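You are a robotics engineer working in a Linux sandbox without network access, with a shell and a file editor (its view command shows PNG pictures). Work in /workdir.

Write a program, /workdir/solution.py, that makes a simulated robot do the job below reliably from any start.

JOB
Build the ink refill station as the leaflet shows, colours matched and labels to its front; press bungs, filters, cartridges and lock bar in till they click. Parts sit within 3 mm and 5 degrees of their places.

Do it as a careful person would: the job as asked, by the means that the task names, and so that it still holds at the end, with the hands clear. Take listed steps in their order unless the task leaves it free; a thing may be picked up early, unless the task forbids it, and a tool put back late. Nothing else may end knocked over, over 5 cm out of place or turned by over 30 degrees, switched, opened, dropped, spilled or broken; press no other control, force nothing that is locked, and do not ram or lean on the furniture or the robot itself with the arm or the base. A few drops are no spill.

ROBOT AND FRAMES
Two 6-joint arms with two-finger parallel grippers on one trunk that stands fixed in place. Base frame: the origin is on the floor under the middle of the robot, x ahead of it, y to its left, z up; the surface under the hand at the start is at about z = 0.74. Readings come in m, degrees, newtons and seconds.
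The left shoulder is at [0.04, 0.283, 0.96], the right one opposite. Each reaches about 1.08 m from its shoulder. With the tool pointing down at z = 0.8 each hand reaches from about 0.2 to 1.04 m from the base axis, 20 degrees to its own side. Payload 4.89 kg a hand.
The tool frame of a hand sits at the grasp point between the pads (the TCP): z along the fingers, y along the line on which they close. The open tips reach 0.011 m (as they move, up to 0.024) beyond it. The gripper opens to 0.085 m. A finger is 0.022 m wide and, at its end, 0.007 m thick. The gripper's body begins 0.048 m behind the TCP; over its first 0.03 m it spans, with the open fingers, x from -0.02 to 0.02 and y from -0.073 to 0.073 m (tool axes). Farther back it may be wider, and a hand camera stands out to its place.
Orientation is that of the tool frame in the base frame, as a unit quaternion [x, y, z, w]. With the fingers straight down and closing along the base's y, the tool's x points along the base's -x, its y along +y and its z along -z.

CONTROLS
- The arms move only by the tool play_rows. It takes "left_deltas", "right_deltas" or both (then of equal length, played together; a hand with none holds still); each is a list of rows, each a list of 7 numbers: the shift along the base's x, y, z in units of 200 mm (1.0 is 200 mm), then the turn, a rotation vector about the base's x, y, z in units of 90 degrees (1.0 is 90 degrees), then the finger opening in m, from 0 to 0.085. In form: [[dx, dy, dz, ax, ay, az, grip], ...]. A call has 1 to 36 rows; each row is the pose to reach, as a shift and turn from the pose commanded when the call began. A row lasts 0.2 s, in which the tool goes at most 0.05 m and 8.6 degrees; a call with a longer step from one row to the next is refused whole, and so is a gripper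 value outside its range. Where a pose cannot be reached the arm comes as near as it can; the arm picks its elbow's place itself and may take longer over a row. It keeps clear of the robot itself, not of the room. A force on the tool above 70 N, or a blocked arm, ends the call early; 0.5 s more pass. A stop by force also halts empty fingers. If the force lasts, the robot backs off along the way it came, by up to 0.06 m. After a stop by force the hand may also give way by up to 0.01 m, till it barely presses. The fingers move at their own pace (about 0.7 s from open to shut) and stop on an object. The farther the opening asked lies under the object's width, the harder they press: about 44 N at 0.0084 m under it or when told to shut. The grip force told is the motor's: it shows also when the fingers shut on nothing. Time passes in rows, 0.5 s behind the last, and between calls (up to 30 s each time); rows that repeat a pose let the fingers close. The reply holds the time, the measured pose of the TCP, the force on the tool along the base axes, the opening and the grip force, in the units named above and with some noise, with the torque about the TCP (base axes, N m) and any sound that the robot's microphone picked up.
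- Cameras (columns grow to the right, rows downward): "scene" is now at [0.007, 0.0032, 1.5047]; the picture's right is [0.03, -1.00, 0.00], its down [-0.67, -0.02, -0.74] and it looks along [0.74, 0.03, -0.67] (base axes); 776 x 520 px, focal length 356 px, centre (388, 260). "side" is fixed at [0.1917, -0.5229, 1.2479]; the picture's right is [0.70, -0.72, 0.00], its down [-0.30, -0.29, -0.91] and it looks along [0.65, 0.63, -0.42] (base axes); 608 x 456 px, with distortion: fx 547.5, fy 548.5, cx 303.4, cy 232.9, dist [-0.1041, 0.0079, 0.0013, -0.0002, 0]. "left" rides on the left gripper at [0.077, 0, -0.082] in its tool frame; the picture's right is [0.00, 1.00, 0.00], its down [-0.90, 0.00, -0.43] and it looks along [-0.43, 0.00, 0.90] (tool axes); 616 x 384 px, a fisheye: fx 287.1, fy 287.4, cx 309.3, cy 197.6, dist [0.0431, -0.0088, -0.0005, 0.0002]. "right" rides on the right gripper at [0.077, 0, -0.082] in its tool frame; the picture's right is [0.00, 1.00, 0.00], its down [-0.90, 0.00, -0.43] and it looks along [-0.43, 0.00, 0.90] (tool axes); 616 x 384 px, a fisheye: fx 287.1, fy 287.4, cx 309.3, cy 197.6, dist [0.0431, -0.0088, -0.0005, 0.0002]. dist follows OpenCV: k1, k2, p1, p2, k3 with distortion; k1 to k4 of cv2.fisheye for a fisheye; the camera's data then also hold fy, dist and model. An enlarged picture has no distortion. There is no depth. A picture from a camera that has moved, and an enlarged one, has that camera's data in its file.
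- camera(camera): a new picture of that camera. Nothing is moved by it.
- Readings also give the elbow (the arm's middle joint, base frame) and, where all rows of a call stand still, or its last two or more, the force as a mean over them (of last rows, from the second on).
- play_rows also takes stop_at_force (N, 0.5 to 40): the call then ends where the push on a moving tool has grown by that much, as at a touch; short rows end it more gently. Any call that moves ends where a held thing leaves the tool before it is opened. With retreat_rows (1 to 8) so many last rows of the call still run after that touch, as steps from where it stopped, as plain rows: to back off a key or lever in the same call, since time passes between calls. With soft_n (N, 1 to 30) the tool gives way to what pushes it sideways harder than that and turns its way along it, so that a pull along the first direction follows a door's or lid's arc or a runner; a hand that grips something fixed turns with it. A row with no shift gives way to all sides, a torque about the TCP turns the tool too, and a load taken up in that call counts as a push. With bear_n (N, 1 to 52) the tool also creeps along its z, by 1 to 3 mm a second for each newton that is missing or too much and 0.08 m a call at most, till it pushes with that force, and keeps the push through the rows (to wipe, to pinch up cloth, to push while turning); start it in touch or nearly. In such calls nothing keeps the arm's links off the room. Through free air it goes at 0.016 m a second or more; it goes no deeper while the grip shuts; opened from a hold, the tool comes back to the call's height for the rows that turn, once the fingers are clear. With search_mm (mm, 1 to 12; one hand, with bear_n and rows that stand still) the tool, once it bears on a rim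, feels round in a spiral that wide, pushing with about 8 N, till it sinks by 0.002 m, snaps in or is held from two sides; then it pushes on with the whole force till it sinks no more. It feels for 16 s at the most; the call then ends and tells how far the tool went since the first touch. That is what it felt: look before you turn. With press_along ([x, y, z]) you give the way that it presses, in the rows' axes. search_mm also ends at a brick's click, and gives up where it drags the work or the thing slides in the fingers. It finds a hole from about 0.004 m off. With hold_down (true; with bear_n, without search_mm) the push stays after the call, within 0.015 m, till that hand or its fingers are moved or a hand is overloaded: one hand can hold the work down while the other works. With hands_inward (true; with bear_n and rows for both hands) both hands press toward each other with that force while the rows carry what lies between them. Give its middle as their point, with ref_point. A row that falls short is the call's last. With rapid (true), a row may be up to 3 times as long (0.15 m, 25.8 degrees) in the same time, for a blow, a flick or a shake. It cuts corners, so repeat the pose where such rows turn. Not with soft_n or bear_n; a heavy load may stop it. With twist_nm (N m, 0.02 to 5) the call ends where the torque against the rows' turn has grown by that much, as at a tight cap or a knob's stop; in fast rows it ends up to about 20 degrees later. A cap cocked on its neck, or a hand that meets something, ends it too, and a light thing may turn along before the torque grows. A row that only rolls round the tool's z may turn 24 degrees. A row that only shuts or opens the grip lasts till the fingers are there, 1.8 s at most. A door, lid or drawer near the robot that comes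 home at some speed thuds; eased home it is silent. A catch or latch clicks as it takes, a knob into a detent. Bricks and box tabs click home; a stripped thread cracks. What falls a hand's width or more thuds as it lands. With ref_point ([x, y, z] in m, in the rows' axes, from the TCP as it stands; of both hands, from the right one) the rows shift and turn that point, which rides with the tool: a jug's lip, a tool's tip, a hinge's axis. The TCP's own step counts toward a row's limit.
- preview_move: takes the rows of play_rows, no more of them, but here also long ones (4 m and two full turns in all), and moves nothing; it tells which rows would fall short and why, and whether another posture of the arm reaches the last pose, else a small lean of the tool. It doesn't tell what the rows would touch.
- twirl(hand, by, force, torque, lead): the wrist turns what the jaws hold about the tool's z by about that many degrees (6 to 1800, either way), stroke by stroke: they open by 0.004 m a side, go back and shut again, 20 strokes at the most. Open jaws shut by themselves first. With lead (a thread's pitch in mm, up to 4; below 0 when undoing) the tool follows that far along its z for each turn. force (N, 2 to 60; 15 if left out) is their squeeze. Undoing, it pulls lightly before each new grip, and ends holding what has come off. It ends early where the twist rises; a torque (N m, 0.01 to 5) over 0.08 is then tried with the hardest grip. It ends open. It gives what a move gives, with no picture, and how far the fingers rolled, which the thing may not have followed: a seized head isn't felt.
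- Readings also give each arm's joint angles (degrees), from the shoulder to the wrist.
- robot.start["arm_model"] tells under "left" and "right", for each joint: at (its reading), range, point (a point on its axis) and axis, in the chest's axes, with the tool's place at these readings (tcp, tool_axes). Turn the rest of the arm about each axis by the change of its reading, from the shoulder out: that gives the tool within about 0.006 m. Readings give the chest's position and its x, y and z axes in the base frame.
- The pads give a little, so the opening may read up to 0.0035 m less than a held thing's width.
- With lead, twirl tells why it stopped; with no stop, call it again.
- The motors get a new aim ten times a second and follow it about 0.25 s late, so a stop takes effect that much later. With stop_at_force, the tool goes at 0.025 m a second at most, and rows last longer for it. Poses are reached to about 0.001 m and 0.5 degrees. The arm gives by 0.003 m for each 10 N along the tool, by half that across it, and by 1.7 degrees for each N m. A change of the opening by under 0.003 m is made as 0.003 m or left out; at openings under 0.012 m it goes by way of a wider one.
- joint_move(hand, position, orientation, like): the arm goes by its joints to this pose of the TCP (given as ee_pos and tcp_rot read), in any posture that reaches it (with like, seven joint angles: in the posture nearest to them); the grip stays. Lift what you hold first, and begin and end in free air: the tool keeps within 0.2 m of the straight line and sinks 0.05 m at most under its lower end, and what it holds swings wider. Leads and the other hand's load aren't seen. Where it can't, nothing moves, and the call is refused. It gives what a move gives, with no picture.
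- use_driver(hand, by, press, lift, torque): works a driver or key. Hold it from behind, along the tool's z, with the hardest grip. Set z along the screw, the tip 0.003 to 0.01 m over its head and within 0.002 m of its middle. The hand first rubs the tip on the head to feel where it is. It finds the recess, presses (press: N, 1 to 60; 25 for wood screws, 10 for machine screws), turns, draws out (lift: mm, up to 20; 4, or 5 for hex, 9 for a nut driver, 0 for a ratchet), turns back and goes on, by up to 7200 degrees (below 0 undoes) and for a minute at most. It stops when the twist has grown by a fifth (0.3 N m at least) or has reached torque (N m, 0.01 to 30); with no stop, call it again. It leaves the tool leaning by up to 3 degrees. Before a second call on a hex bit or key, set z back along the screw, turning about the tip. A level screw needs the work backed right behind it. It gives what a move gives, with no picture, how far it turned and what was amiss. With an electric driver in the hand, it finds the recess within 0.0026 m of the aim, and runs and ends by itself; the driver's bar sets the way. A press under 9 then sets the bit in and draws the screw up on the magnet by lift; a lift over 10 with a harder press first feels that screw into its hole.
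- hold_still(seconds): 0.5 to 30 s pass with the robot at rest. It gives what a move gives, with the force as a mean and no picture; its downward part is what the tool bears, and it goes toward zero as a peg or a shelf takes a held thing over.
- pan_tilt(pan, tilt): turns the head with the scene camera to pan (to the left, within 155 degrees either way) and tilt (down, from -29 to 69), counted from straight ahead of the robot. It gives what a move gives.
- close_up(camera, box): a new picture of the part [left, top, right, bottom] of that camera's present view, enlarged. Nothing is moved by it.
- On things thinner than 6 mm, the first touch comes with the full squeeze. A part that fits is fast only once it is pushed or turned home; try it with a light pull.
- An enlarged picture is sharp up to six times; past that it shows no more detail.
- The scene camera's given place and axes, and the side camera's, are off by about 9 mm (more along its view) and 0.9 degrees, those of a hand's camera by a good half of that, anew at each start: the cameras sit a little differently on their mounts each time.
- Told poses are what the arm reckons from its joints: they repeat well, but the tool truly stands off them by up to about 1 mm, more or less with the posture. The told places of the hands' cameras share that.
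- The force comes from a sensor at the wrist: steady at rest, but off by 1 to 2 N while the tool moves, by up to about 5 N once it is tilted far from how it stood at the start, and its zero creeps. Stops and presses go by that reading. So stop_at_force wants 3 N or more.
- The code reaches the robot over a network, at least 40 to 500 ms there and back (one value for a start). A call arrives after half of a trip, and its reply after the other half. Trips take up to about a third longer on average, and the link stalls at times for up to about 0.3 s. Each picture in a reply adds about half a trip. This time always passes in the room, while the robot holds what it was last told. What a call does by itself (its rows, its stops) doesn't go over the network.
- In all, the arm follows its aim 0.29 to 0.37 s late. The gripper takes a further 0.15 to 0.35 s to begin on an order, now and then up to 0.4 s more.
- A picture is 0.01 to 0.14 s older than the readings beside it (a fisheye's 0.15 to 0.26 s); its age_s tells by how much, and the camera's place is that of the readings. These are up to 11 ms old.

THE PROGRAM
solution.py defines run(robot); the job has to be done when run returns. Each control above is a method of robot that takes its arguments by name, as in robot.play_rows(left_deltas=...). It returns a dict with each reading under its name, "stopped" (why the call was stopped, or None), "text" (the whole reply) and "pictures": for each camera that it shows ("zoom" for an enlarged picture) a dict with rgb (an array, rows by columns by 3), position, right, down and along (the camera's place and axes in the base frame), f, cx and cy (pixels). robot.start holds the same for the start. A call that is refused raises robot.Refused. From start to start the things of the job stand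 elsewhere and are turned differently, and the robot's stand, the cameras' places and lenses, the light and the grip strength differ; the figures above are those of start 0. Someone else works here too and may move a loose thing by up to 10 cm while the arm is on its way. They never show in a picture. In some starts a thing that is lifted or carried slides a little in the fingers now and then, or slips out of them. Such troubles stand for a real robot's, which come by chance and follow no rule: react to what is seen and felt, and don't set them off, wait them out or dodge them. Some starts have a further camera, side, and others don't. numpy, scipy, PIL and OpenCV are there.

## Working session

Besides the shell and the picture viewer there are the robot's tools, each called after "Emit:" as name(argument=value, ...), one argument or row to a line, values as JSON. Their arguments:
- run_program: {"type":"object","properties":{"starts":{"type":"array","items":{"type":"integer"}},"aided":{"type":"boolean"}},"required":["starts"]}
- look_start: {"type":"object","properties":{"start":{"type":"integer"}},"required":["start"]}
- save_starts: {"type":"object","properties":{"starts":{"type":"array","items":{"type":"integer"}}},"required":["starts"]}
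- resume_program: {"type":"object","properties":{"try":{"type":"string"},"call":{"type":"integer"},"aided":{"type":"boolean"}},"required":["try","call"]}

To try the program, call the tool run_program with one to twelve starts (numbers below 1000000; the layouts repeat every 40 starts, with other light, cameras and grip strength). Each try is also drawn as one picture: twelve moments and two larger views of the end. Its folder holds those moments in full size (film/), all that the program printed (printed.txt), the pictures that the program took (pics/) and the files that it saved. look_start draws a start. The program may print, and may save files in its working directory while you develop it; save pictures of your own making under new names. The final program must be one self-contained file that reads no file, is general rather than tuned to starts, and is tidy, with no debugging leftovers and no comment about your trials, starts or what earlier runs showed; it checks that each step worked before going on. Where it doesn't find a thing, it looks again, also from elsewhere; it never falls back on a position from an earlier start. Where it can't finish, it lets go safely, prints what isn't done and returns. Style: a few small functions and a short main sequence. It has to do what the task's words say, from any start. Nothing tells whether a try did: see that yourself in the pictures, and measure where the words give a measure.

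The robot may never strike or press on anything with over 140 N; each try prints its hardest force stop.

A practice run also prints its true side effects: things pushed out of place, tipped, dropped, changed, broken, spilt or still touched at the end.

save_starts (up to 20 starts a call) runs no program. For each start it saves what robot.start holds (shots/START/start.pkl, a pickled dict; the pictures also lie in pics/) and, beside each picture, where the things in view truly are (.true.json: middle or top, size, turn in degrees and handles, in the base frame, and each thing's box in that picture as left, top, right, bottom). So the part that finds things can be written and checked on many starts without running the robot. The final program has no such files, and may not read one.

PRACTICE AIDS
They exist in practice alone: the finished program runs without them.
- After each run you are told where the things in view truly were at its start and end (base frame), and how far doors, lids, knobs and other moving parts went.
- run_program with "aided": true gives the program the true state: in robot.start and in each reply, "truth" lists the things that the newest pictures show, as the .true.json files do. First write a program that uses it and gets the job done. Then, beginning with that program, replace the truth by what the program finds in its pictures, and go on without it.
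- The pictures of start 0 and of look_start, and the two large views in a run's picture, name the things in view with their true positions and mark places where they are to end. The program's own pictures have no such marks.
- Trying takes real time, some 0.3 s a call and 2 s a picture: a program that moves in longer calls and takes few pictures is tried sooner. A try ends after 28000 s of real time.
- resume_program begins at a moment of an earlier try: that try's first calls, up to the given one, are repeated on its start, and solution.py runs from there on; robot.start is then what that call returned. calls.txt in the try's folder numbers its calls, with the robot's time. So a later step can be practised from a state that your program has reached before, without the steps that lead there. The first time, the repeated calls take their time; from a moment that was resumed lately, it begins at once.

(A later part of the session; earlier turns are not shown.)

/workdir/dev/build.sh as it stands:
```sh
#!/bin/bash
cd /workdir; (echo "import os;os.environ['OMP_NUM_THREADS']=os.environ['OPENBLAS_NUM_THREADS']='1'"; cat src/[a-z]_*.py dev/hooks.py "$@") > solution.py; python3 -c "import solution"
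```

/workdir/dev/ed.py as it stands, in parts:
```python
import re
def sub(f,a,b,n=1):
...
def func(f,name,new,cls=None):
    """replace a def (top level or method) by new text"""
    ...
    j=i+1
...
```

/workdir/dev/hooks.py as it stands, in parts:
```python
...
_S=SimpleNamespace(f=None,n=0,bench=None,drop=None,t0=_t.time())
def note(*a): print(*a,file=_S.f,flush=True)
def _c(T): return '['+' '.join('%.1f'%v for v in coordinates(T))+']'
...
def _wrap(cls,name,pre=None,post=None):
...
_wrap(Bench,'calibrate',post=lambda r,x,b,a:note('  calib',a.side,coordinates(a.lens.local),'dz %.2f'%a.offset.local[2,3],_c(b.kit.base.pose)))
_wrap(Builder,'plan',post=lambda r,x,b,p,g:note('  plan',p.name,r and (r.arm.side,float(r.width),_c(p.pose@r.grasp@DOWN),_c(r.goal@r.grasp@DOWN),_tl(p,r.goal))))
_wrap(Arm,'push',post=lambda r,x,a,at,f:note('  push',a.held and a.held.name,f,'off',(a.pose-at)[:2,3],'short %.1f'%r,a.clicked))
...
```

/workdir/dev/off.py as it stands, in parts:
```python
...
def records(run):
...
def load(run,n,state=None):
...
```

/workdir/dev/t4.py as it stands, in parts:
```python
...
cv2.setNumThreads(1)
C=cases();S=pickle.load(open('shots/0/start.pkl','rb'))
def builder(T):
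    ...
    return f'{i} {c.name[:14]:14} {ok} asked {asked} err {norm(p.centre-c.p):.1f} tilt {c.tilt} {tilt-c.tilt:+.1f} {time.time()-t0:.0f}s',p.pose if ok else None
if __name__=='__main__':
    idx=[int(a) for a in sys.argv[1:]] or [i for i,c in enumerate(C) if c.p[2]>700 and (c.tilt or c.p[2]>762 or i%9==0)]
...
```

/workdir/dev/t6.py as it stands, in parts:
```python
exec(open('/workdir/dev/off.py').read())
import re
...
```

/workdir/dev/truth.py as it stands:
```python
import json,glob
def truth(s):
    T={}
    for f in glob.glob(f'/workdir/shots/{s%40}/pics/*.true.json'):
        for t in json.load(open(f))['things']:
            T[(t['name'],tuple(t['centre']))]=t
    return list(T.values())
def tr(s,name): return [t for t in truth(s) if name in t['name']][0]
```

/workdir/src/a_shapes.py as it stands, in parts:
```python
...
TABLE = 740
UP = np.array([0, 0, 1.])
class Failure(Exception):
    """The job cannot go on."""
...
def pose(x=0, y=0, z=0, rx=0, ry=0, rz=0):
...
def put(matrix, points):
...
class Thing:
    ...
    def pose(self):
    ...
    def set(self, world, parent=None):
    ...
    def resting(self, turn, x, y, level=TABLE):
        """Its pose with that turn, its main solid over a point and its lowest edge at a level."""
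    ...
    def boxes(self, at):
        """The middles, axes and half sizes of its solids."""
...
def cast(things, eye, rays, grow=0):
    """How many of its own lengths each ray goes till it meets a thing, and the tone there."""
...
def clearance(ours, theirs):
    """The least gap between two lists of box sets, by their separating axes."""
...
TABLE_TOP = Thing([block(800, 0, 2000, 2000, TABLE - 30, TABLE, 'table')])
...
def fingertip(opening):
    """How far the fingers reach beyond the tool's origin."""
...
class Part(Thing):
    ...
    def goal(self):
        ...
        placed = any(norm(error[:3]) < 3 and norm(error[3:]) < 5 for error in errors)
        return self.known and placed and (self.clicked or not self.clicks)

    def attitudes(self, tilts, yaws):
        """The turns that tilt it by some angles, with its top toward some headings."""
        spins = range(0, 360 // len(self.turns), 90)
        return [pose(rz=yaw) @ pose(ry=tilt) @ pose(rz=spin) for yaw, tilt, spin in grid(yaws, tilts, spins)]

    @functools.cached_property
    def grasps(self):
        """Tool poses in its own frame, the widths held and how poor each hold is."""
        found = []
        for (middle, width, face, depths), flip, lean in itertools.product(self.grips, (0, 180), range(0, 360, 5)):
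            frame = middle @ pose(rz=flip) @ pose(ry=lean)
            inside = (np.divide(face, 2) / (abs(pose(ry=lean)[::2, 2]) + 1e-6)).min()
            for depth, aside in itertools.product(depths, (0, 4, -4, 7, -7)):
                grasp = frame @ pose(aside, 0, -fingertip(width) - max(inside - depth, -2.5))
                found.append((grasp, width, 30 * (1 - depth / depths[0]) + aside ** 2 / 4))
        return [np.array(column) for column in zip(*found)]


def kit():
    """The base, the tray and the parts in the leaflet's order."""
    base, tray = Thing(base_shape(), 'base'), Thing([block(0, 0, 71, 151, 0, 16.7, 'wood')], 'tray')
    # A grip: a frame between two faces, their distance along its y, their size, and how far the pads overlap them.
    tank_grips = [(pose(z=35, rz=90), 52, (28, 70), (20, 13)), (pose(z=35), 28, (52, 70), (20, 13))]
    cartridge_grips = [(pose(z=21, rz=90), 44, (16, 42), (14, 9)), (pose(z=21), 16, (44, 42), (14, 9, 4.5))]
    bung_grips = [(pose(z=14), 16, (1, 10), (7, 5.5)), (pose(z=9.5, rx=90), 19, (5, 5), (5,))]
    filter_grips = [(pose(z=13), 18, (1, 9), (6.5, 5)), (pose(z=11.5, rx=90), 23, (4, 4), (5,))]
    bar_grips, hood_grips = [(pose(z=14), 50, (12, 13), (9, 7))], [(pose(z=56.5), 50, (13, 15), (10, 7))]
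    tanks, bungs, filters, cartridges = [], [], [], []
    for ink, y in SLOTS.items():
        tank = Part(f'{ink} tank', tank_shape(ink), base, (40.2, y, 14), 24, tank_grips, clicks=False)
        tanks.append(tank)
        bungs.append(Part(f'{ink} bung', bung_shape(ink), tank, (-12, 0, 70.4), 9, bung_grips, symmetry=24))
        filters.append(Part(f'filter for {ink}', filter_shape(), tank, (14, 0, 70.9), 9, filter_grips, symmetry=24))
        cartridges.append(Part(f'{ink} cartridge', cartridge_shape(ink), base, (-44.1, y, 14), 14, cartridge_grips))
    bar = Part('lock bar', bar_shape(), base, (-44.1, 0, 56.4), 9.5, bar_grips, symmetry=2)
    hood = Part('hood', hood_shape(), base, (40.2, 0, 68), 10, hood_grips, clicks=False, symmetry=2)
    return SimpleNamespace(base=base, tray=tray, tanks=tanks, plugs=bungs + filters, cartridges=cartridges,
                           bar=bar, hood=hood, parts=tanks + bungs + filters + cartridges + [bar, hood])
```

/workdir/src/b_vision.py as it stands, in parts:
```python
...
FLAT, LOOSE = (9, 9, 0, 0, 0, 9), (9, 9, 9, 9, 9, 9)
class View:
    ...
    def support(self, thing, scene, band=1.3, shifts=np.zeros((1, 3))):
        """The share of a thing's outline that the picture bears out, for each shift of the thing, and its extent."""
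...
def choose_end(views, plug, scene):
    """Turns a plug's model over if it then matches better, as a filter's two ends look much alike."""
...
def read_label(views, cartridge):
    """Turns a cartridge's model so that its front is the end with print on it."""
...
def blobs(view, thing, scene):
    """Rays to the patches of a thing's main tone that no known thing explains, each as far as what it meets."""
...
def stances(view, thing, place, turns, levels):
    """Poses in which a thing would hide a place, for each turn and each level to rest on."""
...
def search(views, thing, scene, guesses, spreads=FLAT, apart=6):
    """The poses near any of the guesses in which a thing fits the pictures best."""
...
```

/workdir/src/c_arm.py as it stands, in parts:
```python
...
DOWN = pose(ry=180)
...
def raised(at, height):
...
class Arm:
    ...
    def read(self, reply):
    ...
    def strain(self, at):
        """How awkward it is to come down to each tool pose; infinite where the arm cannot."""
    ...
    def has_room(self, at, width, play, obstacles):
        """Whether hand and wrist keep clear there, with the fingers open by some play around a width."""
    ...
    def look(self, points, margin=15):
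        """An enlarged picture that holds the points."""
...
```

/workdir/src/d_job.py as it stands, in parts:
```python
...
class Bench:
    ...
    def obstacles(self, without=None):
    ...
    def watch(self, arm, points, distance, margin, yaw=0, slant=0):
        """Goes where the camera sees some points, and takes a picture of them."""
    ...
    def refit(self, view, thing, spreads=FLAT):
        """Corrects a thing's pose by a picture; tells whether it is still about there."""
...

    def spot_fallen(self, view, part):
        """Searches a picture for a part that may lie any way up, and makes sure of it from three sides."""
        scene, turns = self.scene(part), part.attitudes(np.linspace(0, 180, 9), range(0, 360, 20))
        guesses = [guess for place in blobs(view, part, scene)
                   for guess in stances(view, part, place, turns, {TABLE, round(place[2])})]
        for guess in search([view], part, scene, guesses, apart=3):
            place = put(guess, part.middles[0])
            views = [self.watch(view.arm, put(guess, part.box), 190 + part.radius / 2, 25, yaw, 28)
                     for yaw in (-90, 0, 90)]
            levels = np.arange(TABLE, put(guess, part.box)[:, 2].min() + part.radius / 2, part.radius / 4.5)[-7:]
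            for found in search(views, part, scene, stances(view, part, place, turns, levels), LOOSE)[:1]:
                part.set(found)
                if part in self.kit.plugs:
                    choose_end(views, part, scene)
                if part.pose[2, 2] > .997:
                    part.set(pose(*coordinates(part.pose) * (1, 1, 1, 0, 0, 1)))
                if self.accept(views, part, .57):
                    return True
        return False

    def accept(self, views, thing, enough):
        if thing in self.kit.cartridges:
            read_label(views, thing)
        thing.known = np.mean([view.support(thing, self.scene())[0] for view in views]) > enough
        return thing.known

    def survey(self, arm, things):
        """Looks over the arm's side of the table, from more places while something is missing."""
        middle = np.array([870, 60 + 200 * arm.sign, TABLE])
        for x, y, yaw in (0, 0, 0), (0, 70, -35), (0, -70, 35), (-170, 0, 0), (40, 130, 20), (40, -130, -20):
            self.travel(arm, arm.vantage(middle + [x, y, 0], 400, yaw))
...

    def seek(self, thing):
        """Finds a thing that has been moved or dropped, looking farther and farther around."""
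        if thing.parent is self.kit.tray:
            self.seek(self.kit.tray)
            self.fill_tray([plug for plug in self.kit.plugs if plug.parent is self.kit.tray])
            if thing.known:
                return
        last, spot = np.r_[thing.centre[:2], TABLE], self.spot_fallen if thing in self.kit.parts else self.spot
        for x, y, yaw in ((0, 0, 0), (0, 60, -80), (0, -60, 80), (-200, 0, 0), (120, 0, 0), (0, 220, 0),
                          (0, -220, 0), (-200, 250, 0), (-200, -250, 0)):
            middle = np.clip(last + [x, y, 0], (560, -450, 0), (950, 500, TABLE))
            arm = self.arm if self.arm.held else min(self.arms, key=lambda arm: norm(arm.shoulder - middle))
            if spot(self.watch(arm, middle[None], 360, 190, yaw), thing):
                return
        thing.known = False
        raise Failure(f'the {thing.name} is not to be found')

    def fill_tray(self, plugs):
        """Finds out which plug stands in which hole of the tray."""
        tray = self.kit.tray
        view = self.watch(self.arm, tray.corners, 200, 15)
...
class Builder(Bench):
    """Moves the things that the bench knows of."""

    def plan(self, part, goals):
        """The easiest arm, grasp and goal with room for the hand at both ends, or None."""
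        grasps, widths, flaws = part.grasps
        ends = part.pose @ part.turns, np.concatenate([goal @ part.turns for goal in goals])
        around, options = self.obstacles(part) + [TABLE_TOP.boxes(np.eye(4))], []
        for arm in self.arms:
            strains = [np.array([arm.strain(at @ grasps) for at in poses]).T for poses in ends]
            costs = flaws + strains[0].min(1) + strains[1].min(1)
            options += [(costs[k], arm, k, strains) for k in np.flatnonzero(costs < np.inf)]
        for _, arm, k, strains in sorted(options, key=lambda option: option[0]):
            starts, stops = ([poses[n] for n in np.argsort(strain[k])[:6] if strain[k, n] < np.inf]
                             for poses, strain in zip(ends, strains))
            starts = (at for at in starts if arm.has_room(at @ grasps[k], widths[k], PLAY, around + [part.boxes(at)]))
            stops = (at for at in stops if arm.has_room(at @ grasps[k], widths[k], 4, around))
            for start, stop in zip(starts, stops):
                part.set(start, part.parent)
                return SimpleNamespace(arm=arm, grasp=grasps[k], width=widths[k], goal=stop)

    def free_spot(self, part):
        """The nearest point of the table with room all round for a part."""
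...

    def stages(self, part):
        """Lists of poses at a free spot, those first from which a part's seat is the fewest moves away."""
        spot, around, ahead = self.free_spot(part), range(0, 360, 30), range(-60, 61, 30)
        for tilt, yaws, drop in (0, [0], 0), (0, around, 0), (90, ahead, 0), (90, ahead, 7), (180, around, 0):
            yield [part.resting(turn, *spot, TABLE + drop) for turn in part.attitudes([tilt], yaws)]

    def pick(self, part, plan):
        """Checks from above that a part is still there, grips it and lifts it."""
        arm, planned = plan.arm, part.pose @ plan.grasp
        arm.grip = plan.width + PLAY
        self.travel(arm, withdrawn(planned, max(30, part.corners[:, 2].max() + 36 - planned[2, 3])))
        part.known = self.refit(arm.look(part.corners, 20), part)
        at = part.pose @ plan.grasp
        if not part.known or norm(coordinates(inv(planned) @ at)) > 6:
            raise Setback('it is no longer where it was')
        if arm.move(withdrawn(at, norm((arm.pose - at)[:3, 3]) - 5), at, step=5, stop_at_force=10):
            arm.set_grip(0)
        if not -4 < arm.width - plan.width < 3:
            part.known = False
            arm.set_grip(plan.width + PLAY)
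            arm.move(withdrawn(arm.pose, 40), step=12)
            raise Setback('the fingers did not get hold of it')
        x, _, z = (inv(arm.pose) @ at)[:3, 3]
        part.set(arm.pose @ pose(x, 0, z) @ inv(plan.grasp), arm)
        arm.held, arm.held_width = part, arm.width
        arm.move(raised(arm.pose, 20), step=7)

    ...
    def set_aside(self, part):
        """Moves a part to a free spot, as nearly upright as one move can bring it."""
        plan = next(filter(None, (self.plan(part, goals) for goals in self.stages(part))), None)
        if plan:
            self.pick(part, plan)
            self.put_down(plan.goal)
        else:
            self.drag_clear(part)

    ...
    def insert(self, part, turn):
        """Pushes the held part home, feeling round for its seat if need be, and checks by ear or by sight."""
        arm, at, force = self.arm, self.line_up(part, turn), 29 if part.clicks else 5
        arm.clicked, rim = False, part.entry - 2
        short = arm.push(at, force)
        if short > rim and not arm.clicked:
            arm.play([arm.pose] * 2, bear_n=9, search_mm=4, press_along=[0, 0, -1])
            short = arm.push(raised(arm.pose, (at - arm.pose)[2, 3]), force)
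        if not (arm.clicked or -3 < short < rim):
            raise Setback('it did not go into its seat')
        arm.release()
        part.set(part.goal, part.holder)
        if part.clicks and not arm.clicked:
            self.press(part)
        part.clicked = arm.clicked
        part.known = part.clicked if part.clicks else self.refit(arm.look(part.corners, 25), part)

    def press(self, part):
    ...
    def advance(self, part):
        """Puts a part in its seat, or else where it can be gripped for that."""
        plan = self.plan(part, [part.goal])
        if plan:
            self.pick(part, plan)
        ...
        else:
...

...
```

```bash
cd /workdir && cat > dev/t7.py <<'EOF'
exec(open('/workdir/dev/off.py').read())
S=pickle.load(open('shots/0/start.pkl','rb'))
def stage(name,run='012_start4'):
    b=Builder(SimpleNamespace(start=S));K=b.kit;U={t.name:t for t in [K.base,K.tray,*K.parts]}
    R=records(run);n=min(k for k in R if R[k]['things'][name][1] in('left','right') and abs(R[k]['things']['base'][0][0,3]-695)<20)
    for k,(l,p,kn) in R[n]['things'].items(): U[k].local,U[k].known,U[k].parent=l,kn,U.get(p)
    return b,U[name]
if __name__=='__main__':
  for name in ['filter for black','filter for magenta','filter for yellow','cyan bung']:
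    b,p=stage(name);G,W,F=p.grasps;around=b.obstacles(p)+[TABLE_TOP.boxes(np.eye(4))]
    print(name)
    for k in range(len(G)):
        ang=np.degrees(np.arccos(-G[k][2,2]))
        if 30<ang<58 and G[k][1,1]>.9 and W[k]<19 and G[k][0,2]>0:
            ok=[(a.side[0],15*i) for a in b.arms for i,t in enumerate(p.turns) if a.strain(p.goal@t@G[k])<np.inf and a.has_room(p.goal@t@G[k],W[k],4,around)]
            lie=p.resting(pose(rz=-120)@pose(ry=90),700,-220)
            ok2=[(a.side[0],15*i) for a in b.arms[1:] for i,t in enumerate(p.turns) if a.strain(lie@t@G[k])<np.inf and a.has_room(lie@t@G[k],W[k],7,around+[p.boxes(lie@t)])]
            if ok and ok2: print('  ang %.0f flaw %.1f'%(ang,F[k]),put(G[k],np.array([0,0,fingertip(W[k])])),len(ok),ok[:5],len(ok2))
EOF
python3 dev/t7.py
```

```text
filter for black
  ang 45 flaw 4.0 [-1.06  0.    8.4 ] 3 [('l', 0), ('l', 225), ('r', 0)] 1
  ang 45 flaw 10.9 [-1.06  0.    8.4 ] 3 [('l', 0), ('l', 225), ('r', 0)] 1
  ang 40 flaw 4.0 [-1.46  0.    8.51] 2 [('l', 0), ('r', 0)] 1
  ang 40 flaw 12.2 [-3.76  0.    6.59] 1 [('l', 225)] 1
  ang 40 flaw 10.9 [-1.46  0.    8.51] 2 [('l', 0), ('r', 0)] 1
  ang 40 flaw 19.2 [-3.76  0.    6.59] 1 [('l', 225)] 1
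  ang 35 flaw 4.0 [-1.84  0.    8.66] 2 [('l', 0), ('r', 0)] 1
  ang 35 flaw 12.2 [-4.3   0.    6.94] 3 [('l', 0), ('l', 225), ('r', 0)] 1
  ang 35 flaw 10.9 [-1.84  0.    8.66] 2 [('l', 0), ('r', 0)] 1
  ang 35 flaw 19.2 [-4.3   0.    6.94] 3 [('l', 0), ('l', 225), ('r', 0)] 1
filter for magenta
  ang 45 flaw 4.0 [-1.06  0.    8.4 ] 3 [('l', 0), ('r', 0), ('r', 135)] 1
  ang 45 flaw 10.9 [-1.06  0.    8.4 ] 3 [('l', 0), ('r', 0), ('r', 135)] 1
  ang 40 flaw 4.0 [-1.46  0.    8.51] 2 [('l', 0), ('r', 0)] 1
  ang 40 flaw 10.9 [-1.46  0.    8.51] 2 [('l', 0), ('r', 0)] 1
  ang 35 flaw 4.0 [-1.84  0.    8.66] 2 [('l', 0), ('r', 0)] 1
  ang 35 flaw 12.2 [-4.3   0.    6.94] 2 [('l', 0), ('r', 0)] 1
  ang 35 flaw 10.9 [-1.84  0.    8.66] 2 [('l', 0), ('r', 0)] 1
  ang 35 flaw 19.2 [-4.3   0.    6.94] 2 [('l', 0), ('r', 0)] 1
filter for yellow
  ang 45 flaw 4.0 [-1.06  0.    8.4 ] 3 [('l', 0), ('r', 0), ('r', 135)] 1
  ang 45 flaw 10.9 [-1.06  0.    8.4 ] 3 [('l', 0), ('r', 0), ('r', 135)] 1
  ang 40 flaw 4.0 [-1.46  0.    8.51] 2 [('l', 0), ('r', 0)] 1
  ang 40 flaw 12.2 [-3.76  0.    6.59] 1 [('r', 135)] 1
  ang 40 flaw 10.9 [-1.46  0.    8.51] 2 [('l', 0), ('r', 0)] 1
  ang 40 flaw 19.2 [-3.76  0.    6.59] 1 [('r', 135)] 1
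  ang 35 flaw 4.0 [-1.84  0.    8.66] 2 [('l', 0), ('r', 0)] 1
  ang 35 flaw 12.2 [-4.3   0.    6.94] 3 [('l', 0), ('r', 0), ('r', 135)] 1
  ang 35 flaw 10.9 [-1.84  0.    8.66] 2 [('l', 0), ('r', 0)] 1
  ang 35 flaw 19.2 [-4.3   0.    6.94] 3 [('l', 0), ('r', 0), ('r', 135)] 1
cyan bung
  ang 50 flaw 4.0 [-0.66  0.    9.33] 2 [('l', 0), ('r', 0)] 1
  ang 50 flaw 10.4 [-0.66  0.    9.33] 2 [('l', 0), ('r', 0)] 1
  ang 45 flaw 4.0 [-1.06  0.    9.4 ] 5 [('l', 0), ('l', 90), ('l', 270), ('r', 0), ('r', 90)] 1
  ang 45 flaw 10.4 [-1.06  0.    9.4 ] 5 [('l', 0), ('l', 90), ('l', 270), ('r', 0), ('r', 90)] 1
  ang 40 flaw 4.0 [-1.46  0.    9.51] 5 [('l', 0), ('l', 90), ('l', 270), ('r', 0), ('r', 90)] 1
  ang 40 flaw 10.4 [-1.46  0.    9.51] 5 [('l', 0), ('l', 90), ('l', 270), ('r', 0), ('r', 90)] 1
  ang 35 flaw 4.0 [-1.84  0.    9.66] 5 [('l', 0), ('l', 90), ('l', 270), ('r', 0), ('r', 90)] 1
  ang 35 flaw 12.2 [-4.3   0.    7.94] 5 [('l', 0), ('l', 90), ('l', 270), ('r', 0), ('r', 90)] 1
  ang 35 flaw 10.4 [-1.84  0.    9.66] 5 [('l', 0), ('l', 90), ('l', 270), ('r', 0), ('r', 90)] 1
  ang 35 flaw 18.7 [-4.3   0.    7.94] 5 [('l', 0), ('l', 90), ('l', 270), ('r', 0), ('r', 90)] 1
```

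```bash
cd /workdir && cat > /tmp/e.py <<'EOF'
import sys;sys.path.insert(0,'dev')
from ed import *
sub('a_shapes','''    @functools.cached_property
''','''    def settle(self):
        """Rounds off a measured pose: nearly level becomes level, and nearly on the table becomes on it."""
        turn, (x, y, z) = self.pose, self.pose[:3, 2]
        if len(self.turns) > 2:
            turn, = self.attitudes([np.degrees(np.arctan2(np.hypot(x, y), z))], [np.degrees(np.arctan2(y, x))])
        top = max([*turn[:3, :3].T, *-turn[:3, :3].T], key=lambda axis: axis[2])
        if top[2] > .997:
            turn = pose(0, 0, 0, *np.degrees(np.cross(top, UP))) @ turn
        level = put(self.pose, self.edges[:, :3])[:, 2].min()
        self.set(self.resting(turn, *put(self.pose, self.middles[0])[:2], level if level > TABLE + 2.5 else TABLE))

    @functools.cached_property
''')
func('d_job','spot_fallen','''
    def spot_fallen(self, view, part):
        """Searches a picture for a part that may lie any way up."""
        scene = self.scene(part)
        guesses = [guess for place in blobs(view, part, scene)
                   for guess in stances(view, part, place, part.attitudes(), {TABLE, round(place[2])})]
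        return any(self.examine(view, part, guess) for guess in search([view], part, scene, guesses, apart=3))

    def examine(self, view, part, guess):
        """Looks from three sides for a part that is roughly where a guess puts it in a view."""
        scene, corners = self.scene(part), put(guess, part.box)
        views = [self.watch(view.arm, corners, 190 + part.radius / 2, 25, yaw, 28) for yaw in (-90, 0, 90)]
        levels = np.arange(TABLE, corners[:, 2].min() + part.radius / 2, part.radius / 4.5)[-7:]
        guesses = stances(view, part, put(guess, part.middles[0]), part.attitudes(), levels)
        for found in search(views, part, scene, guesses, LOOSE)[:1]:
            part.set(found)
            if part in self.kit.plugs:
                choose_end(views, part, scene)
            if self.accept(views, part, .57):
                part.settle()
        return part.known
''')
sub('a_shapes','def attitudes(self, tilts, yaws):','def attitudes(self, tilts=np.linspace(0, 180, 9), yaws=range(0, 360, 20)):')
func('d_job','accept','''
    def accept(self, views, thing, enough):
        """Takes a thing as found if the pictures bear it out and it is not just a known one seen again."""
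        if thing in self.kit.cartridges:
            read_label(views, thing)
        scene = self.scene(thing)
        alone = all(norm(other.centre - thing.centre) > min(other.radius, 12) for other in scene)
        thing.known = alone and np.mean([view.support(thing, scene)[0] for view in views]) > enough
        return thing.known
''')
sub('d_job','min(other.radius, 12)','10')
func('d_job','seek','''
    def seek(self, thing):
        """Finds a thing that has been moved or dropped, looking farther and farther around."""
        thing.known, tray, loose = False, self.kit.tray, thing in self.kit.parts
        (fall,), _ = cast([TABLE_TOP, *self.scene(thing)], thing.centre, -UP[None])
        below = thing.resting(thing.pose, *thing.centre - fall * UP)
        if thing.parent is tray:
            self.seek(tray)
            self.fill_tray([plug for plug in self.kit.plugs if plug.parent is tray])
        for x, y, yaw in ((0, 0, 0), (0, 60, -80), (0, -60, 80), (-200, 0, 0), (120, 0, 0), (0, 220, 0),
                          (0, -220, 0), (-200, 250, 0), (-200, -250, 0)):
            if not thing.known:
                middle = np.clip(below[:3, 3] + [x, y, 0], (560, -450, TABLE), (950, 500, TABLE))
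                arm = self.arm if self.arm.held else min(self.arms, key=lambda arm: norm(arm.shoulder - middle))
                view = self.watch(arm, middle[None], 360, 190, yaw)
                if not (self.spot_fallen if loose else self.spot)(view, thing) and loose and x == y == 0:
                    self.examine(view, thing, below)
        if not thing.known:
            raise Failure(f'the {thing.name} is not to be found')
''')
sub('d_job','''        part.known = part.clicked if part.clicks else self.refit(arm.look(part.corners, 25), part)
''','''        part.known = (part.clicks or self.refit(arm.look(part.corners, 25), part)) and part.home
''')
EOF
python3 /tmp/e.py; cat > dev/t8.py <<'EOF'
exec(open('/workdir/dev/t7.py').read().split("if __name__")[0])
from multiprocessing import Pool
def one(a):
    name,tilt,spin,seed=a;rng=np.random.default_rng(seed);run='012_start%d'%rng.choice([4,22,100,103,105,107,108,109,113,114])
    b,p=stage(name,run);t0=time.time()
    R=records(run);n=min(k for k in R if R[k]['things'][name][1] in('left','right') and abs(R[k]['things']['base'][0][0,3]-695)<20)
    th=R[max(k for k in R if k<n)]['things'];l,par,_=th[name];home=((th[par][0]@l) if par else l)[:2,3]
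    for _ in range(300):
        xy=home+rng.uniform(0,.6)*(np.array([700,55])-home)+rng.normal(0,60 if p in b.kit.plugs else 25,2)
        p.set(p.resting(pose(rz=rng.uniform(0,360))@pose(ry=tilt)@pose(rz=spin),*xy))
        if xy[0]<1040 and clearance([p.boxes(p.pose)],b.obstacles(p))>0: break
    else: return None
    p.settle();s='%s t%d s%d (%d %d) h%d:'%(name,tilt,spin,*xy,np.degrees(np.arctan2(*p.pose[1::-1,2])));k=0
    for k in range(5):
        if b.plan(p,[p.goal]): s+=' OK';break
        for i,g in enumerate(b.stages(p)):
            pl=b.plan(p,g)
            if pl: break
        if not pl: s+=' DRAG gap %.0f'%clearance([p.boxes(p.pose)],b.obstacles(p));break
        s+=' st%d'%i;p.set(p.resting(pose(rz=rng.normal(0,2))@pl.goal,*put(pl.goal,p.middles[0])[:2]));p.settle()
    return s+' %.0fs'%(time.time()-t0)
L=[('filter for magenta',t,0) for t in(50,90,135)]+[('cyan bung',t,0) for t in(0,92,180)]+[('cyan cartridge',t,s) for t,s in((90,90),(90,0),(180,0))]+[('magenta tank',t,s) for t,s in((90,90),(90,0))]+[('lock bar',t,s) for t,s in((0,0),(100,0),(180,0))]+[('hood',t,s) for t,s in((0,0),(90,0))]
if len(sys.argv)>2: L=[l for l in L if any(a in '%s%d'%l[:2] for a in sys.argv[2:])]
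for s in Pool(2).imap(one,[(*l,i+17*j) for j,l in enumerate(L) for i in range(int(sys.argv[1]))]):
    if s: print(s,flush=True)
EOF
timeout 560 python3 dev/t8.py 6
```

```text
filter for magenta t50 s0 (886 6) h-164: OK 2s
filter for magenta t50 s0 (798 -65) h48: OK 1s
filter for magenta t50 s0 (871 -282) h-143: DRAG gap 5 11s
filter for magenta t50 s0 (756 -131) h-95: OK 2s
filter for magenta t50 s0 (965 -62) h-141: OK 0s
filter for magenta t50 s0 (797 -76) h19: OK 0s
filter for magenta t90 s0 (861 -168) h-94: st2 OK 4s
filter for magenta t90 s0 (876 -144) h-10: st2 st0 OK 2s
filter for magenta t90 s0 (820 -111) h111: st2 OK 6s
filter for magenta t90 s0 (957 -94) h147: st2 st2 st2 st2 st2 17s
filter for magenta t90 s0 (745 -101) h-15: st2 OK 1s
filter for magenta t90 s0 (832 -182) h165: st2 OK 3s
filter for magenta t135 s0 (850 -52) h174: st2 OK 2s
filter for magenta t135 s0 (847 -269) h-34: st2 OK 1s
filter for magenta t135 s0 (858 -128) h-114: DRAG gap 6 12s
filter for magenta t135 s0 (716 -271) h66: st2 OK 1s
filter for magenta t135 s0 (858 -80) h-95: st2 OK 1s
filter for magenta t135 s0 (867 -194) h-151: st2 OK 4s
cyan bung t0 s0 (861 -80) h0: OK 0s
cyan bung t0 s0 (824 -139) h0: OK 0s
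cyan bung t0 s0 (872 -172) h0: OK 0s
cyan bung t0 s0 (906 -17) h0: OK 0s
cyan bung t0 s0 (865 -50) h0: OK 0s
cyan bung t0 s0 (996 -147) h0: OK 0s
cyan bung t92 s0 (843 -90) h-8: st2 OK 1s
cyan bung t92 s0 (850 -110) h3: st2 OK 1s
cyan bung t92 s0 (858 -141) h-93: st2 OK 3s
cyan bung t92 s0 (827 -147) h73: st2 OK 4s
cyan bung t92 s0 (930 -333) h-102: OK 0s
cyan bung t92 s0 (840 -174) h11: st2 OK 1s
cyan bung t180 s0 (794 -216) h-43: st4 st4 st4 st4 st4 23s
cyan bung t180 s0 (847 -187) h123: st4 st4 st4 st4 st4 23s
cyan bung t180 s0 (826 -10) h154: st4 st4 st4 st4 st4 26s
cyan bung t180 s0 (740 -82) h-121: st4 st4 st4 st4 st4 25s
cyan bung t180 s0 (871 -89) h-165: st4 st4 st4 st4 st4 25s
cyan bung t180 s0 (801 -90) h-109: st4 st4 st4 st4 st4 24s
cyan cartridge t90 s90 (816 -100) h-113: st0 OK 0s
cyan cartridge t90 s90 (730 -118) h-51: st0 OK 0s
cyan cartridge t90 s90 (696 -59) h135: st2 st0 OK 1s
cyan cartridge t90 s90 (613 -95) h-139: st0 OK 0s
cyan cartridge t90 s90 (728 -111) h117: st2 st0 OK 1s
cyan cartridge t90 s90 (647 -91) h60: st2 st0 OK 1s
cyan cartridge t90 s0 (750 -83) h45: st2 OK 1s
cyan cartridge t90 s0 (802 -161) h-152: st0 OK 0s
cyan cartridge t90 s0 (624 -132) h-146: st0 OK 0s
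cyan cartridge t90 s0 (646 -93) h-63: OK 0s
cyan cartridge t90 s0 (693 -109) h63: OK 0s
cyan cartridge t90 s0 (622 -93) h-3: OK 0s
cyan cartridge t180 s0 (687 -85) h-101: st2 OK 1s
cyan cartridge t180 s0 (840 -110) h-76: st2 OK 0s
cyan cartridge t180 s0 (731 -76) h-49: st2 OK 0s
cyan cartridge t180 s0 (786 -97) h-18: st4 st2 OK 2s
cyan cartridge t180 s0 (760 -111) h60: st2 st0 OK 1s
cyan cartridge t180 s0 (794 -76) h54: st2 OK 0s
magenta tank t90 s90 (768 222) h-28: DRAG gap 9 1s
magenta tank t90 s90 (940 426) h-37: st2 st0 OK 0s
magenta tank t90 s90 (721 230) h89: OK 0s
magenta tank t90 s90 (743 257) h92: OK 0s
magenta tank t90 s90 (785 212) h-50: st2 st0 OK 1s
magenta tank t90 s90 (709 230) h-92: st2 st0 OK 1s
magenta tank t90 s0 (693 203) h67: st0 OK 0s
magenta tank t90 s0 (691 188) h-164: st0 OK 0s
magenta tank t90 s0 (843 211) h171: st0 OK 0s
magenta tank t90 s0 (798 264) h121: st0 OK 0s
magenta tank t90 s0 (811 244) h40: st2 st0 OK 1s
magenta tank t90 s0 (702 224) h90: st0 OK 0s
lock bar t0 s0 (990 -233) h0: OK 0s
lock bar t0 s0 (878 0) h0: OK 0s
lock bar t0 s0 (1031 -156) h0: OK 0s
lock bar t0 s0 (1003 -169) h0: OK 0s
lock bar t0 s0 (812 -61) h0: OK 0s
lock bar t0 s0 (1013 -132) h0: OK 0s
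lock bar t100 s0 (990 -124) h-167: st2 OK 0s
lock bar t100 s0 (1023 -148) h150: DRAG gap 38 1s
lock bar t100 s0 (839 -88) h-38: st2 st2 st2 st2 st2 1s
lock bar t100 s0 (858 -23) h-143: st2 OK 1s
lock bar t100 s0 (840 -38) h-26: st2 st2 st2 st2 st2 1s
lock bar t100 s0 (870 -95) h-83: DRAG gap 7 2s
lock bar t180 s0 (883 -31) h-27: DRAG gap 4 1s
lock bar t180 s0 (965 -75) h-160: DRAG gap 10 1s
lock bar t180 s0 (1034 -177) h70: DRAG gap 2 0s
lock bar t180 s0 (884 -76) h125: DRAG gap 27 2s
lock bar t180 s0 (850 -54) h-45: DRAG gap 50 2s
lock bar t180 s0 (892 -93) h-94: DRAG gap 13 1s
hood t0 s0 (860 220) h0: OK 0s
hood t0 s0 (1013 270) h0: OK 0s
hood t0 s0 (1036 282) h0: OK 0s
hood t0 s0 (940 263) h0: OK 0s
hood t0 s0 (902 259) h0: OK 0s
hood t0 s0 (929 279) h0: OK 0s
hood t90 s0 (890 193) h-144: st2 OK 1s
hood t90 s0 (950 297) h-152: st0 OK 0s
hood t90 s0 (951 290) h-14: st2 OK 0s
hood t90 s0 (849 183) h-96: OK 0s
hood t90 s0 (874 257) h111: OK 0s
hood t90 s0 (873 284) h-167: st0 OK 0s
```

```bash
cd /workdir && cat > /tmp/v.py <<'EOF'
exec(open('/workdir/dev/t7.py').read().split("if __name__")[0])
from multiprocessing import Pool
def one(a):
    name,x,y=a
    b,p=stage(name)
    for t in b.kit.cartridges+[b.kit.tray]+b.kit.plugs:
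        if t is not p and t.pose[2,3]<752: t.known=False
    s=''
    for h in range(-180,180,30):
        p.set(p.resting(pose(rz=h)@pose(ry=90),x,y));pl=b.plan(p,[p.goal])
        s+=' '+(pl.arm.side[0] if pl else '0' if b.plan(p,[p.resting(pose(rz=k),x,y) for k in (range(0,180,30) if name=='lock bar' else [0])]) else '.').rjust(4)
    return f'{name[:8]} {x} {y:4}{s}'
print(' '*17+''.join('%5d'%h for h in range(-180,180,30)))
for s in Pool(2).imap(one,[(n,x,y) for n in('filter for magenta','lock bar') for x in(600,690,780) for y in(-280,-150,250)]): print(s,flush=True)
EOF
timeout 560 python3 /tmp/v.py
```

```text
                  -180 -150 -120  -90  -60  -30    0   30   60   90  120  150
filter f 600 -280    r    r    r    r    r    r    r    r    l    l    r    r
filter f 600 -150    r    r    r    r    r    r    r    r    l    l    r    r
filter f 600  250    r    r    r    l    l    l    l    l    l    l    l    r
filter f 690 -280    r    r    r    r    r    r    r    r    r    r    r    r
filter f 690 -150    r    r    r    r    r    r    r    r    l    l    l    r
filter f 690  250    r    r    l    .    .    l    l    l    l    l    l    r
filter f 780 -280    r    r    r    r    r    r    .    .    r    r    r    r
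filter f 780 -150    r    r    r    r    r    .    .    .    l    r    r    r
filter f 780  250    r    .    .    .    l    .    .    l    l    l    l    .
lock bar 600 -280    .    .    r    r    r    r    r    r    r    r    l    .
lock bar 600 -150    .    .    r    r    r    r    r    .    .    l    l    .
lock bar 600  250    .    .    l    .    .    .    l    l    l    l    l    .
lock bar 690 -280    .    .    r    r    r    r    r    r    r    .    r    .
lock bar 690 -150    .    .    r    r    r    r    .    .    .    .    .    .
lock bar 690  250    .    .    .    .    .    .    l    l    l    l    l    .
lock bar 780 -280    .    .    r    r    r    .    .    .    .    .    r    .
lock bar 780 -150    .    .    r    r    r    .    .    .    .    .    .    .
lock bar 780  250    .    .    .    .    .    .    .    .    l    l    l    .
```

```bash
cd /workdir && cat > /tmp/e.py <<'EOF'
import sys;sys.path.insert(0,'dev')
from ed import *
sub('d_job','''    def plan(self, part, goals):
        """The easiest arm, grasp and goal with room for the hand at both ends, or None."""''','''    def plan(self, part, origin, goals):
        """The easiest arm, grasp and goal with room for the hand at both ends of a move, or None."""''')
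sub('d_job','ends = part.pose @ part.turns,','ends = origin @ part.turns,')
sub('d_job','''                part.set(start, part.parent)
                return SimpleNamespace(arm=arm, grasp=grasps[k], width=widths[k], goal=stop)''','''                return SimpleNamespace(arm=arm, grasp=grasps[k], width=widths[k], start=start, goal=stop)''')
sub('d_job','''        arm, planned = plan.arm, part.pose @ plan.grasp
''','''        arm, planned = plan.arm, plan.start @ plan.grasp
        part.set(plan.start, part.parent)
''')
sub('d_job','self.plan(part, goals) for','self.plan(part, part.pose, goals) for')
sub('d_job','self.plan(part, [part.goal])','self.plan(part, part.pose, [part.goal])')
func('d_job','stages','''
    def stages(self, part):
        """Lists of poses at a free spot, those first from which a part's seat is the fewest moves away."""
        spot = self.free_spot(part)
        upright, lying, inverted = ([part.resting(turn, *spot) for turn in part.attitudes([tilt], range(0, 360, 30))]
                                    for tilt in (0, 90, 180))
        yield from (upright[:1], upright)
        lying = [at for at in lying if put(at, part.middle)[2] < TABLE + 40]
        handy = [at for at in lying if self.plan(part, at, [part.goal, *upright])]
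        yield from (handy, [raised(at, 7) for at in handy], lying, inverted)
''')
sub('a_shapes','''    bung_grips = [(pose(z=14), 16, (1, 10), (7, 5.5)), (pose(z=9.5, rx=90), 19, (5, 5), (5,))]
    filter_grips = [(pose(z=13), 18, (1, 9), (6.5, 5)), (pose(z=11.5, rx=90), 23, (4, 4), (5,))]
    bar_grips, hood_grips = [(pose(z=14), 50, (12, 13), (9, 7))], [(pose(z=56.5), 50, (13, 15), (10, 7))]
''','''    bung_grips = [(pose(z=14), 16, (1, 10), (7, 5.5)), (pose(z=9.5, rx=90), 19, (5, 5), (5,)),
                  (pose(z=10.5), 16, (1, 4), (4.5,))]
    filter_grips = [(pose(z=13), 18, (1, 9), (6.5, 5)), (pose(z=11.5, rx=90), 23, (4, 4), (5,))]
    bar_grips = [(pose(z=14), 50, (12, 13), (9, 7)), (pose(z=4, rz=90), 18, (178, 8), (7,))]
    hood_grips = [(pose(z=56.5), 50, (13, 15), (10, 7))]
''')
sub('a_shapes','''        for (middle, width, face, depths), flip, lean in itertools.product(self.grips, (0, 180), range(0, 360, 5)):
''','''        for rank, flip, lean in itertools.product(range(len(self.grips)), (0, 180), range(0, 360, 5)):
            middle, width, face, depths = self.grips[rank]
''')
sub('a_shapes','30 * (1 - depth / depths[0]) + aside ** 2 / 4','30 * (1 - depth / depths[0]) + aside ** 2 / 4 + 30 * (rank > 1)')
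sub('/workdir/dev/hooks.py',"lambda r,x,b,p,g:note('  plan',p.name,r and (r.arm.side,float(r.width),_c(p.pose@r.grasp@DOWN)","lambda r,x,b,p,o,g:np.allclose(o,p.pose) and note('  plan',p.name,r and (r.arm.side,float(r.width),_c(r.start@r.grasp@DOWN)")
sub('/workdir/dev/t8.py','b.plan(p,[p.goal])','b.plan(p,p.pose,[p.goal])')
sub('/workdir/dev/t8.py','b.plan(p,g)','b.plan(p,p.pose,g)')
EOF
python3 /tmp/e.py; timeout 570 python3 dev/t8.py 6 magenta90 bung180 bar cartridge180
```

```text
filter for magenta t90 s0 (886 6) h-164: st2 OK 14s
filter for magenta t90 s0 (798 -65) h48: st2 OK 12s
filter for magenta t90 s0 (871 -282) h-143: st2 OK 12s
filter for magenta t90 s0 (756 -131) h-95: st2 st0 OK 14s
filter for magenta t90 s0 (965 -62) h-141: st2 OK 13s
filter for magenta t90 s0 (797 -76) h19: st2 OK 13s
cyan bung t180 s0 (856 -293) h77: st3 st0 OK 15s
cyan bung t180 s0 (853 -183) h-10: st3 st0 OK 17s
cyan bung t180 s0 (805 -108) h111: st3 st0 OK 19s
cyan bung t180 s0 (835 -288) h-110: st3 OK 14s
cyan bung t180 s0 (848 -59) h-2: st3 OK 21s
cyan bung t180 s0 (806 -248) h165: st3 st0 OK 14s
cyan cartridge t180 s0 (642 -126) h139: st2 st1 OK 6s
cyan cartridge t180 s0 (699 -67) h34: st2 st0 OK 6s
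cyan cartridge t180 s0 (773 -107) h-114: st2 st1 OK 6s
cyan cartridge t180 s0 (606 -125) h66: st2 OK 5s
cyan cartridge t180 s0 (633 -107) h-24: st2 OK 5s
cyan cartridge t180 s0 (727 -102) h-151: st2 st1 OK 4s
lock bar t0 s0 (970 -130) h0: OK 0s
lock bar t0 s0 (1012 -181) h0: OK 0s
lock bar t0 s0 (865 -79) h0: OK 0s
lock bar t0 s0 (961 -48) h0: OK 0s
lock bar t0 s0 (832 -18) h0: DRAG gap 45 5s
lock bar t0 s0 (1005 -76) h0: OK 0s
lock bar t100 s0 (867 -24) h-8: DRAG gap 28 4s
lock bar t100 s0 (956 -155) h171: DRAG gap 2 2s
lock bar t100 s0 (1033 -213) h-101: DRAG gap 4 3s
lock bar t100 s0 (835 -35) h123: st2 OK 3s
lock bar t100 s0 (825 -27) h11: st2 OK 2s
lock bar t100 s0 (856 -61) h-99: st2 OK 3s
lock bar t180 s0 (820 -84) h111: st5 st5 st5 st5 st5 22s
lock bar t180 s0 (863 -62) h145: st5 st5 st5 st5 st5 24s
lock bar t180 s0 (880 -45) h154: st5 st5 st5 st5 st5 21s
lock bar t180 s0 (1028 -178) h-31: st5 st5 st5 st5 st5 19s
lock bar t180 s0 (848 -29) h106: st5 st5 st5 st5 st5 19s
lock bar t180 s0 (884 -86) h-109: st5 st5 st5 st5 st5 20s
```

```bash
cd /workdir && cat > /tmp/e.py <<'EOF'
import sys;sys.path.insert(0,'dev')
from ed import *
sub('a_shapes','''        found = []
        for rank, flip, lean in itertools.product(range(len(self.grips)), (0, 180), range(0, 360, 5)):
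            middle, width, face, depths = self.grips[rank]
''','''        found, deepest = [], max(max(depths) for *_, depths in self.grips)
        for (middle, width, face, depths), flip, lean in itertools.product(self.grips, (0, 180), range(0, 360, 5)):
''')
sub('a_shapes','30 * (1 - depth / depths[0]) + aside ** 2 / 4 + 30 * (rank > 1)','30 * (1 - depth / deepest) + aside ** 2 / 4')
EOF
python3 /tmp/e.py; cat > dev/exp4.py <<'EOF'

# ======== practice: let some parts go on purpose during the carry
def _after_pick(r,x,b,p,plan):
    if not hasattr(_S,'rng'):
        _S.rng=np.random.default_rng(int(abs(b.arms[0].lens.local[0,3])*1e5));K=b.kit
        _S.todo={t.name for t in [K.tanks[_S.rng.integers(4)],*[K.plugs[i] for i in _S.rng.choice(8,3,replace=False)],K.cartridges[_S.rng.integers(4)],[K.bar,K.hood][_S.rng.integers(2)]]}
    if p.name in _S.todo: _S.todo.discard(p.name);_S.drop=int(_S.rng.integers(0,6))
_wrap(Builder,'pick',post=_after_pick)
EOF
sed -i 's/^    note(.END real/    note("END",[p.name for p in _S.bench.kit.parts if not p.home]);note('"'"'END real/' dev/hooks.py; tail -3 dev/hooks.py; dev/build.sh dev/exp4.py
```

```text
    try: _run(_Rob(robot))
    except Exception: note(_tb.format_exc());print(_tb.format_exc()[-300:])
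    note("END",[p.name for p in _S.bench.kit.parts if not p.home]);note('END real %d cpu %d'%(_t.time()-_S.t0,_t.process_time()))
```

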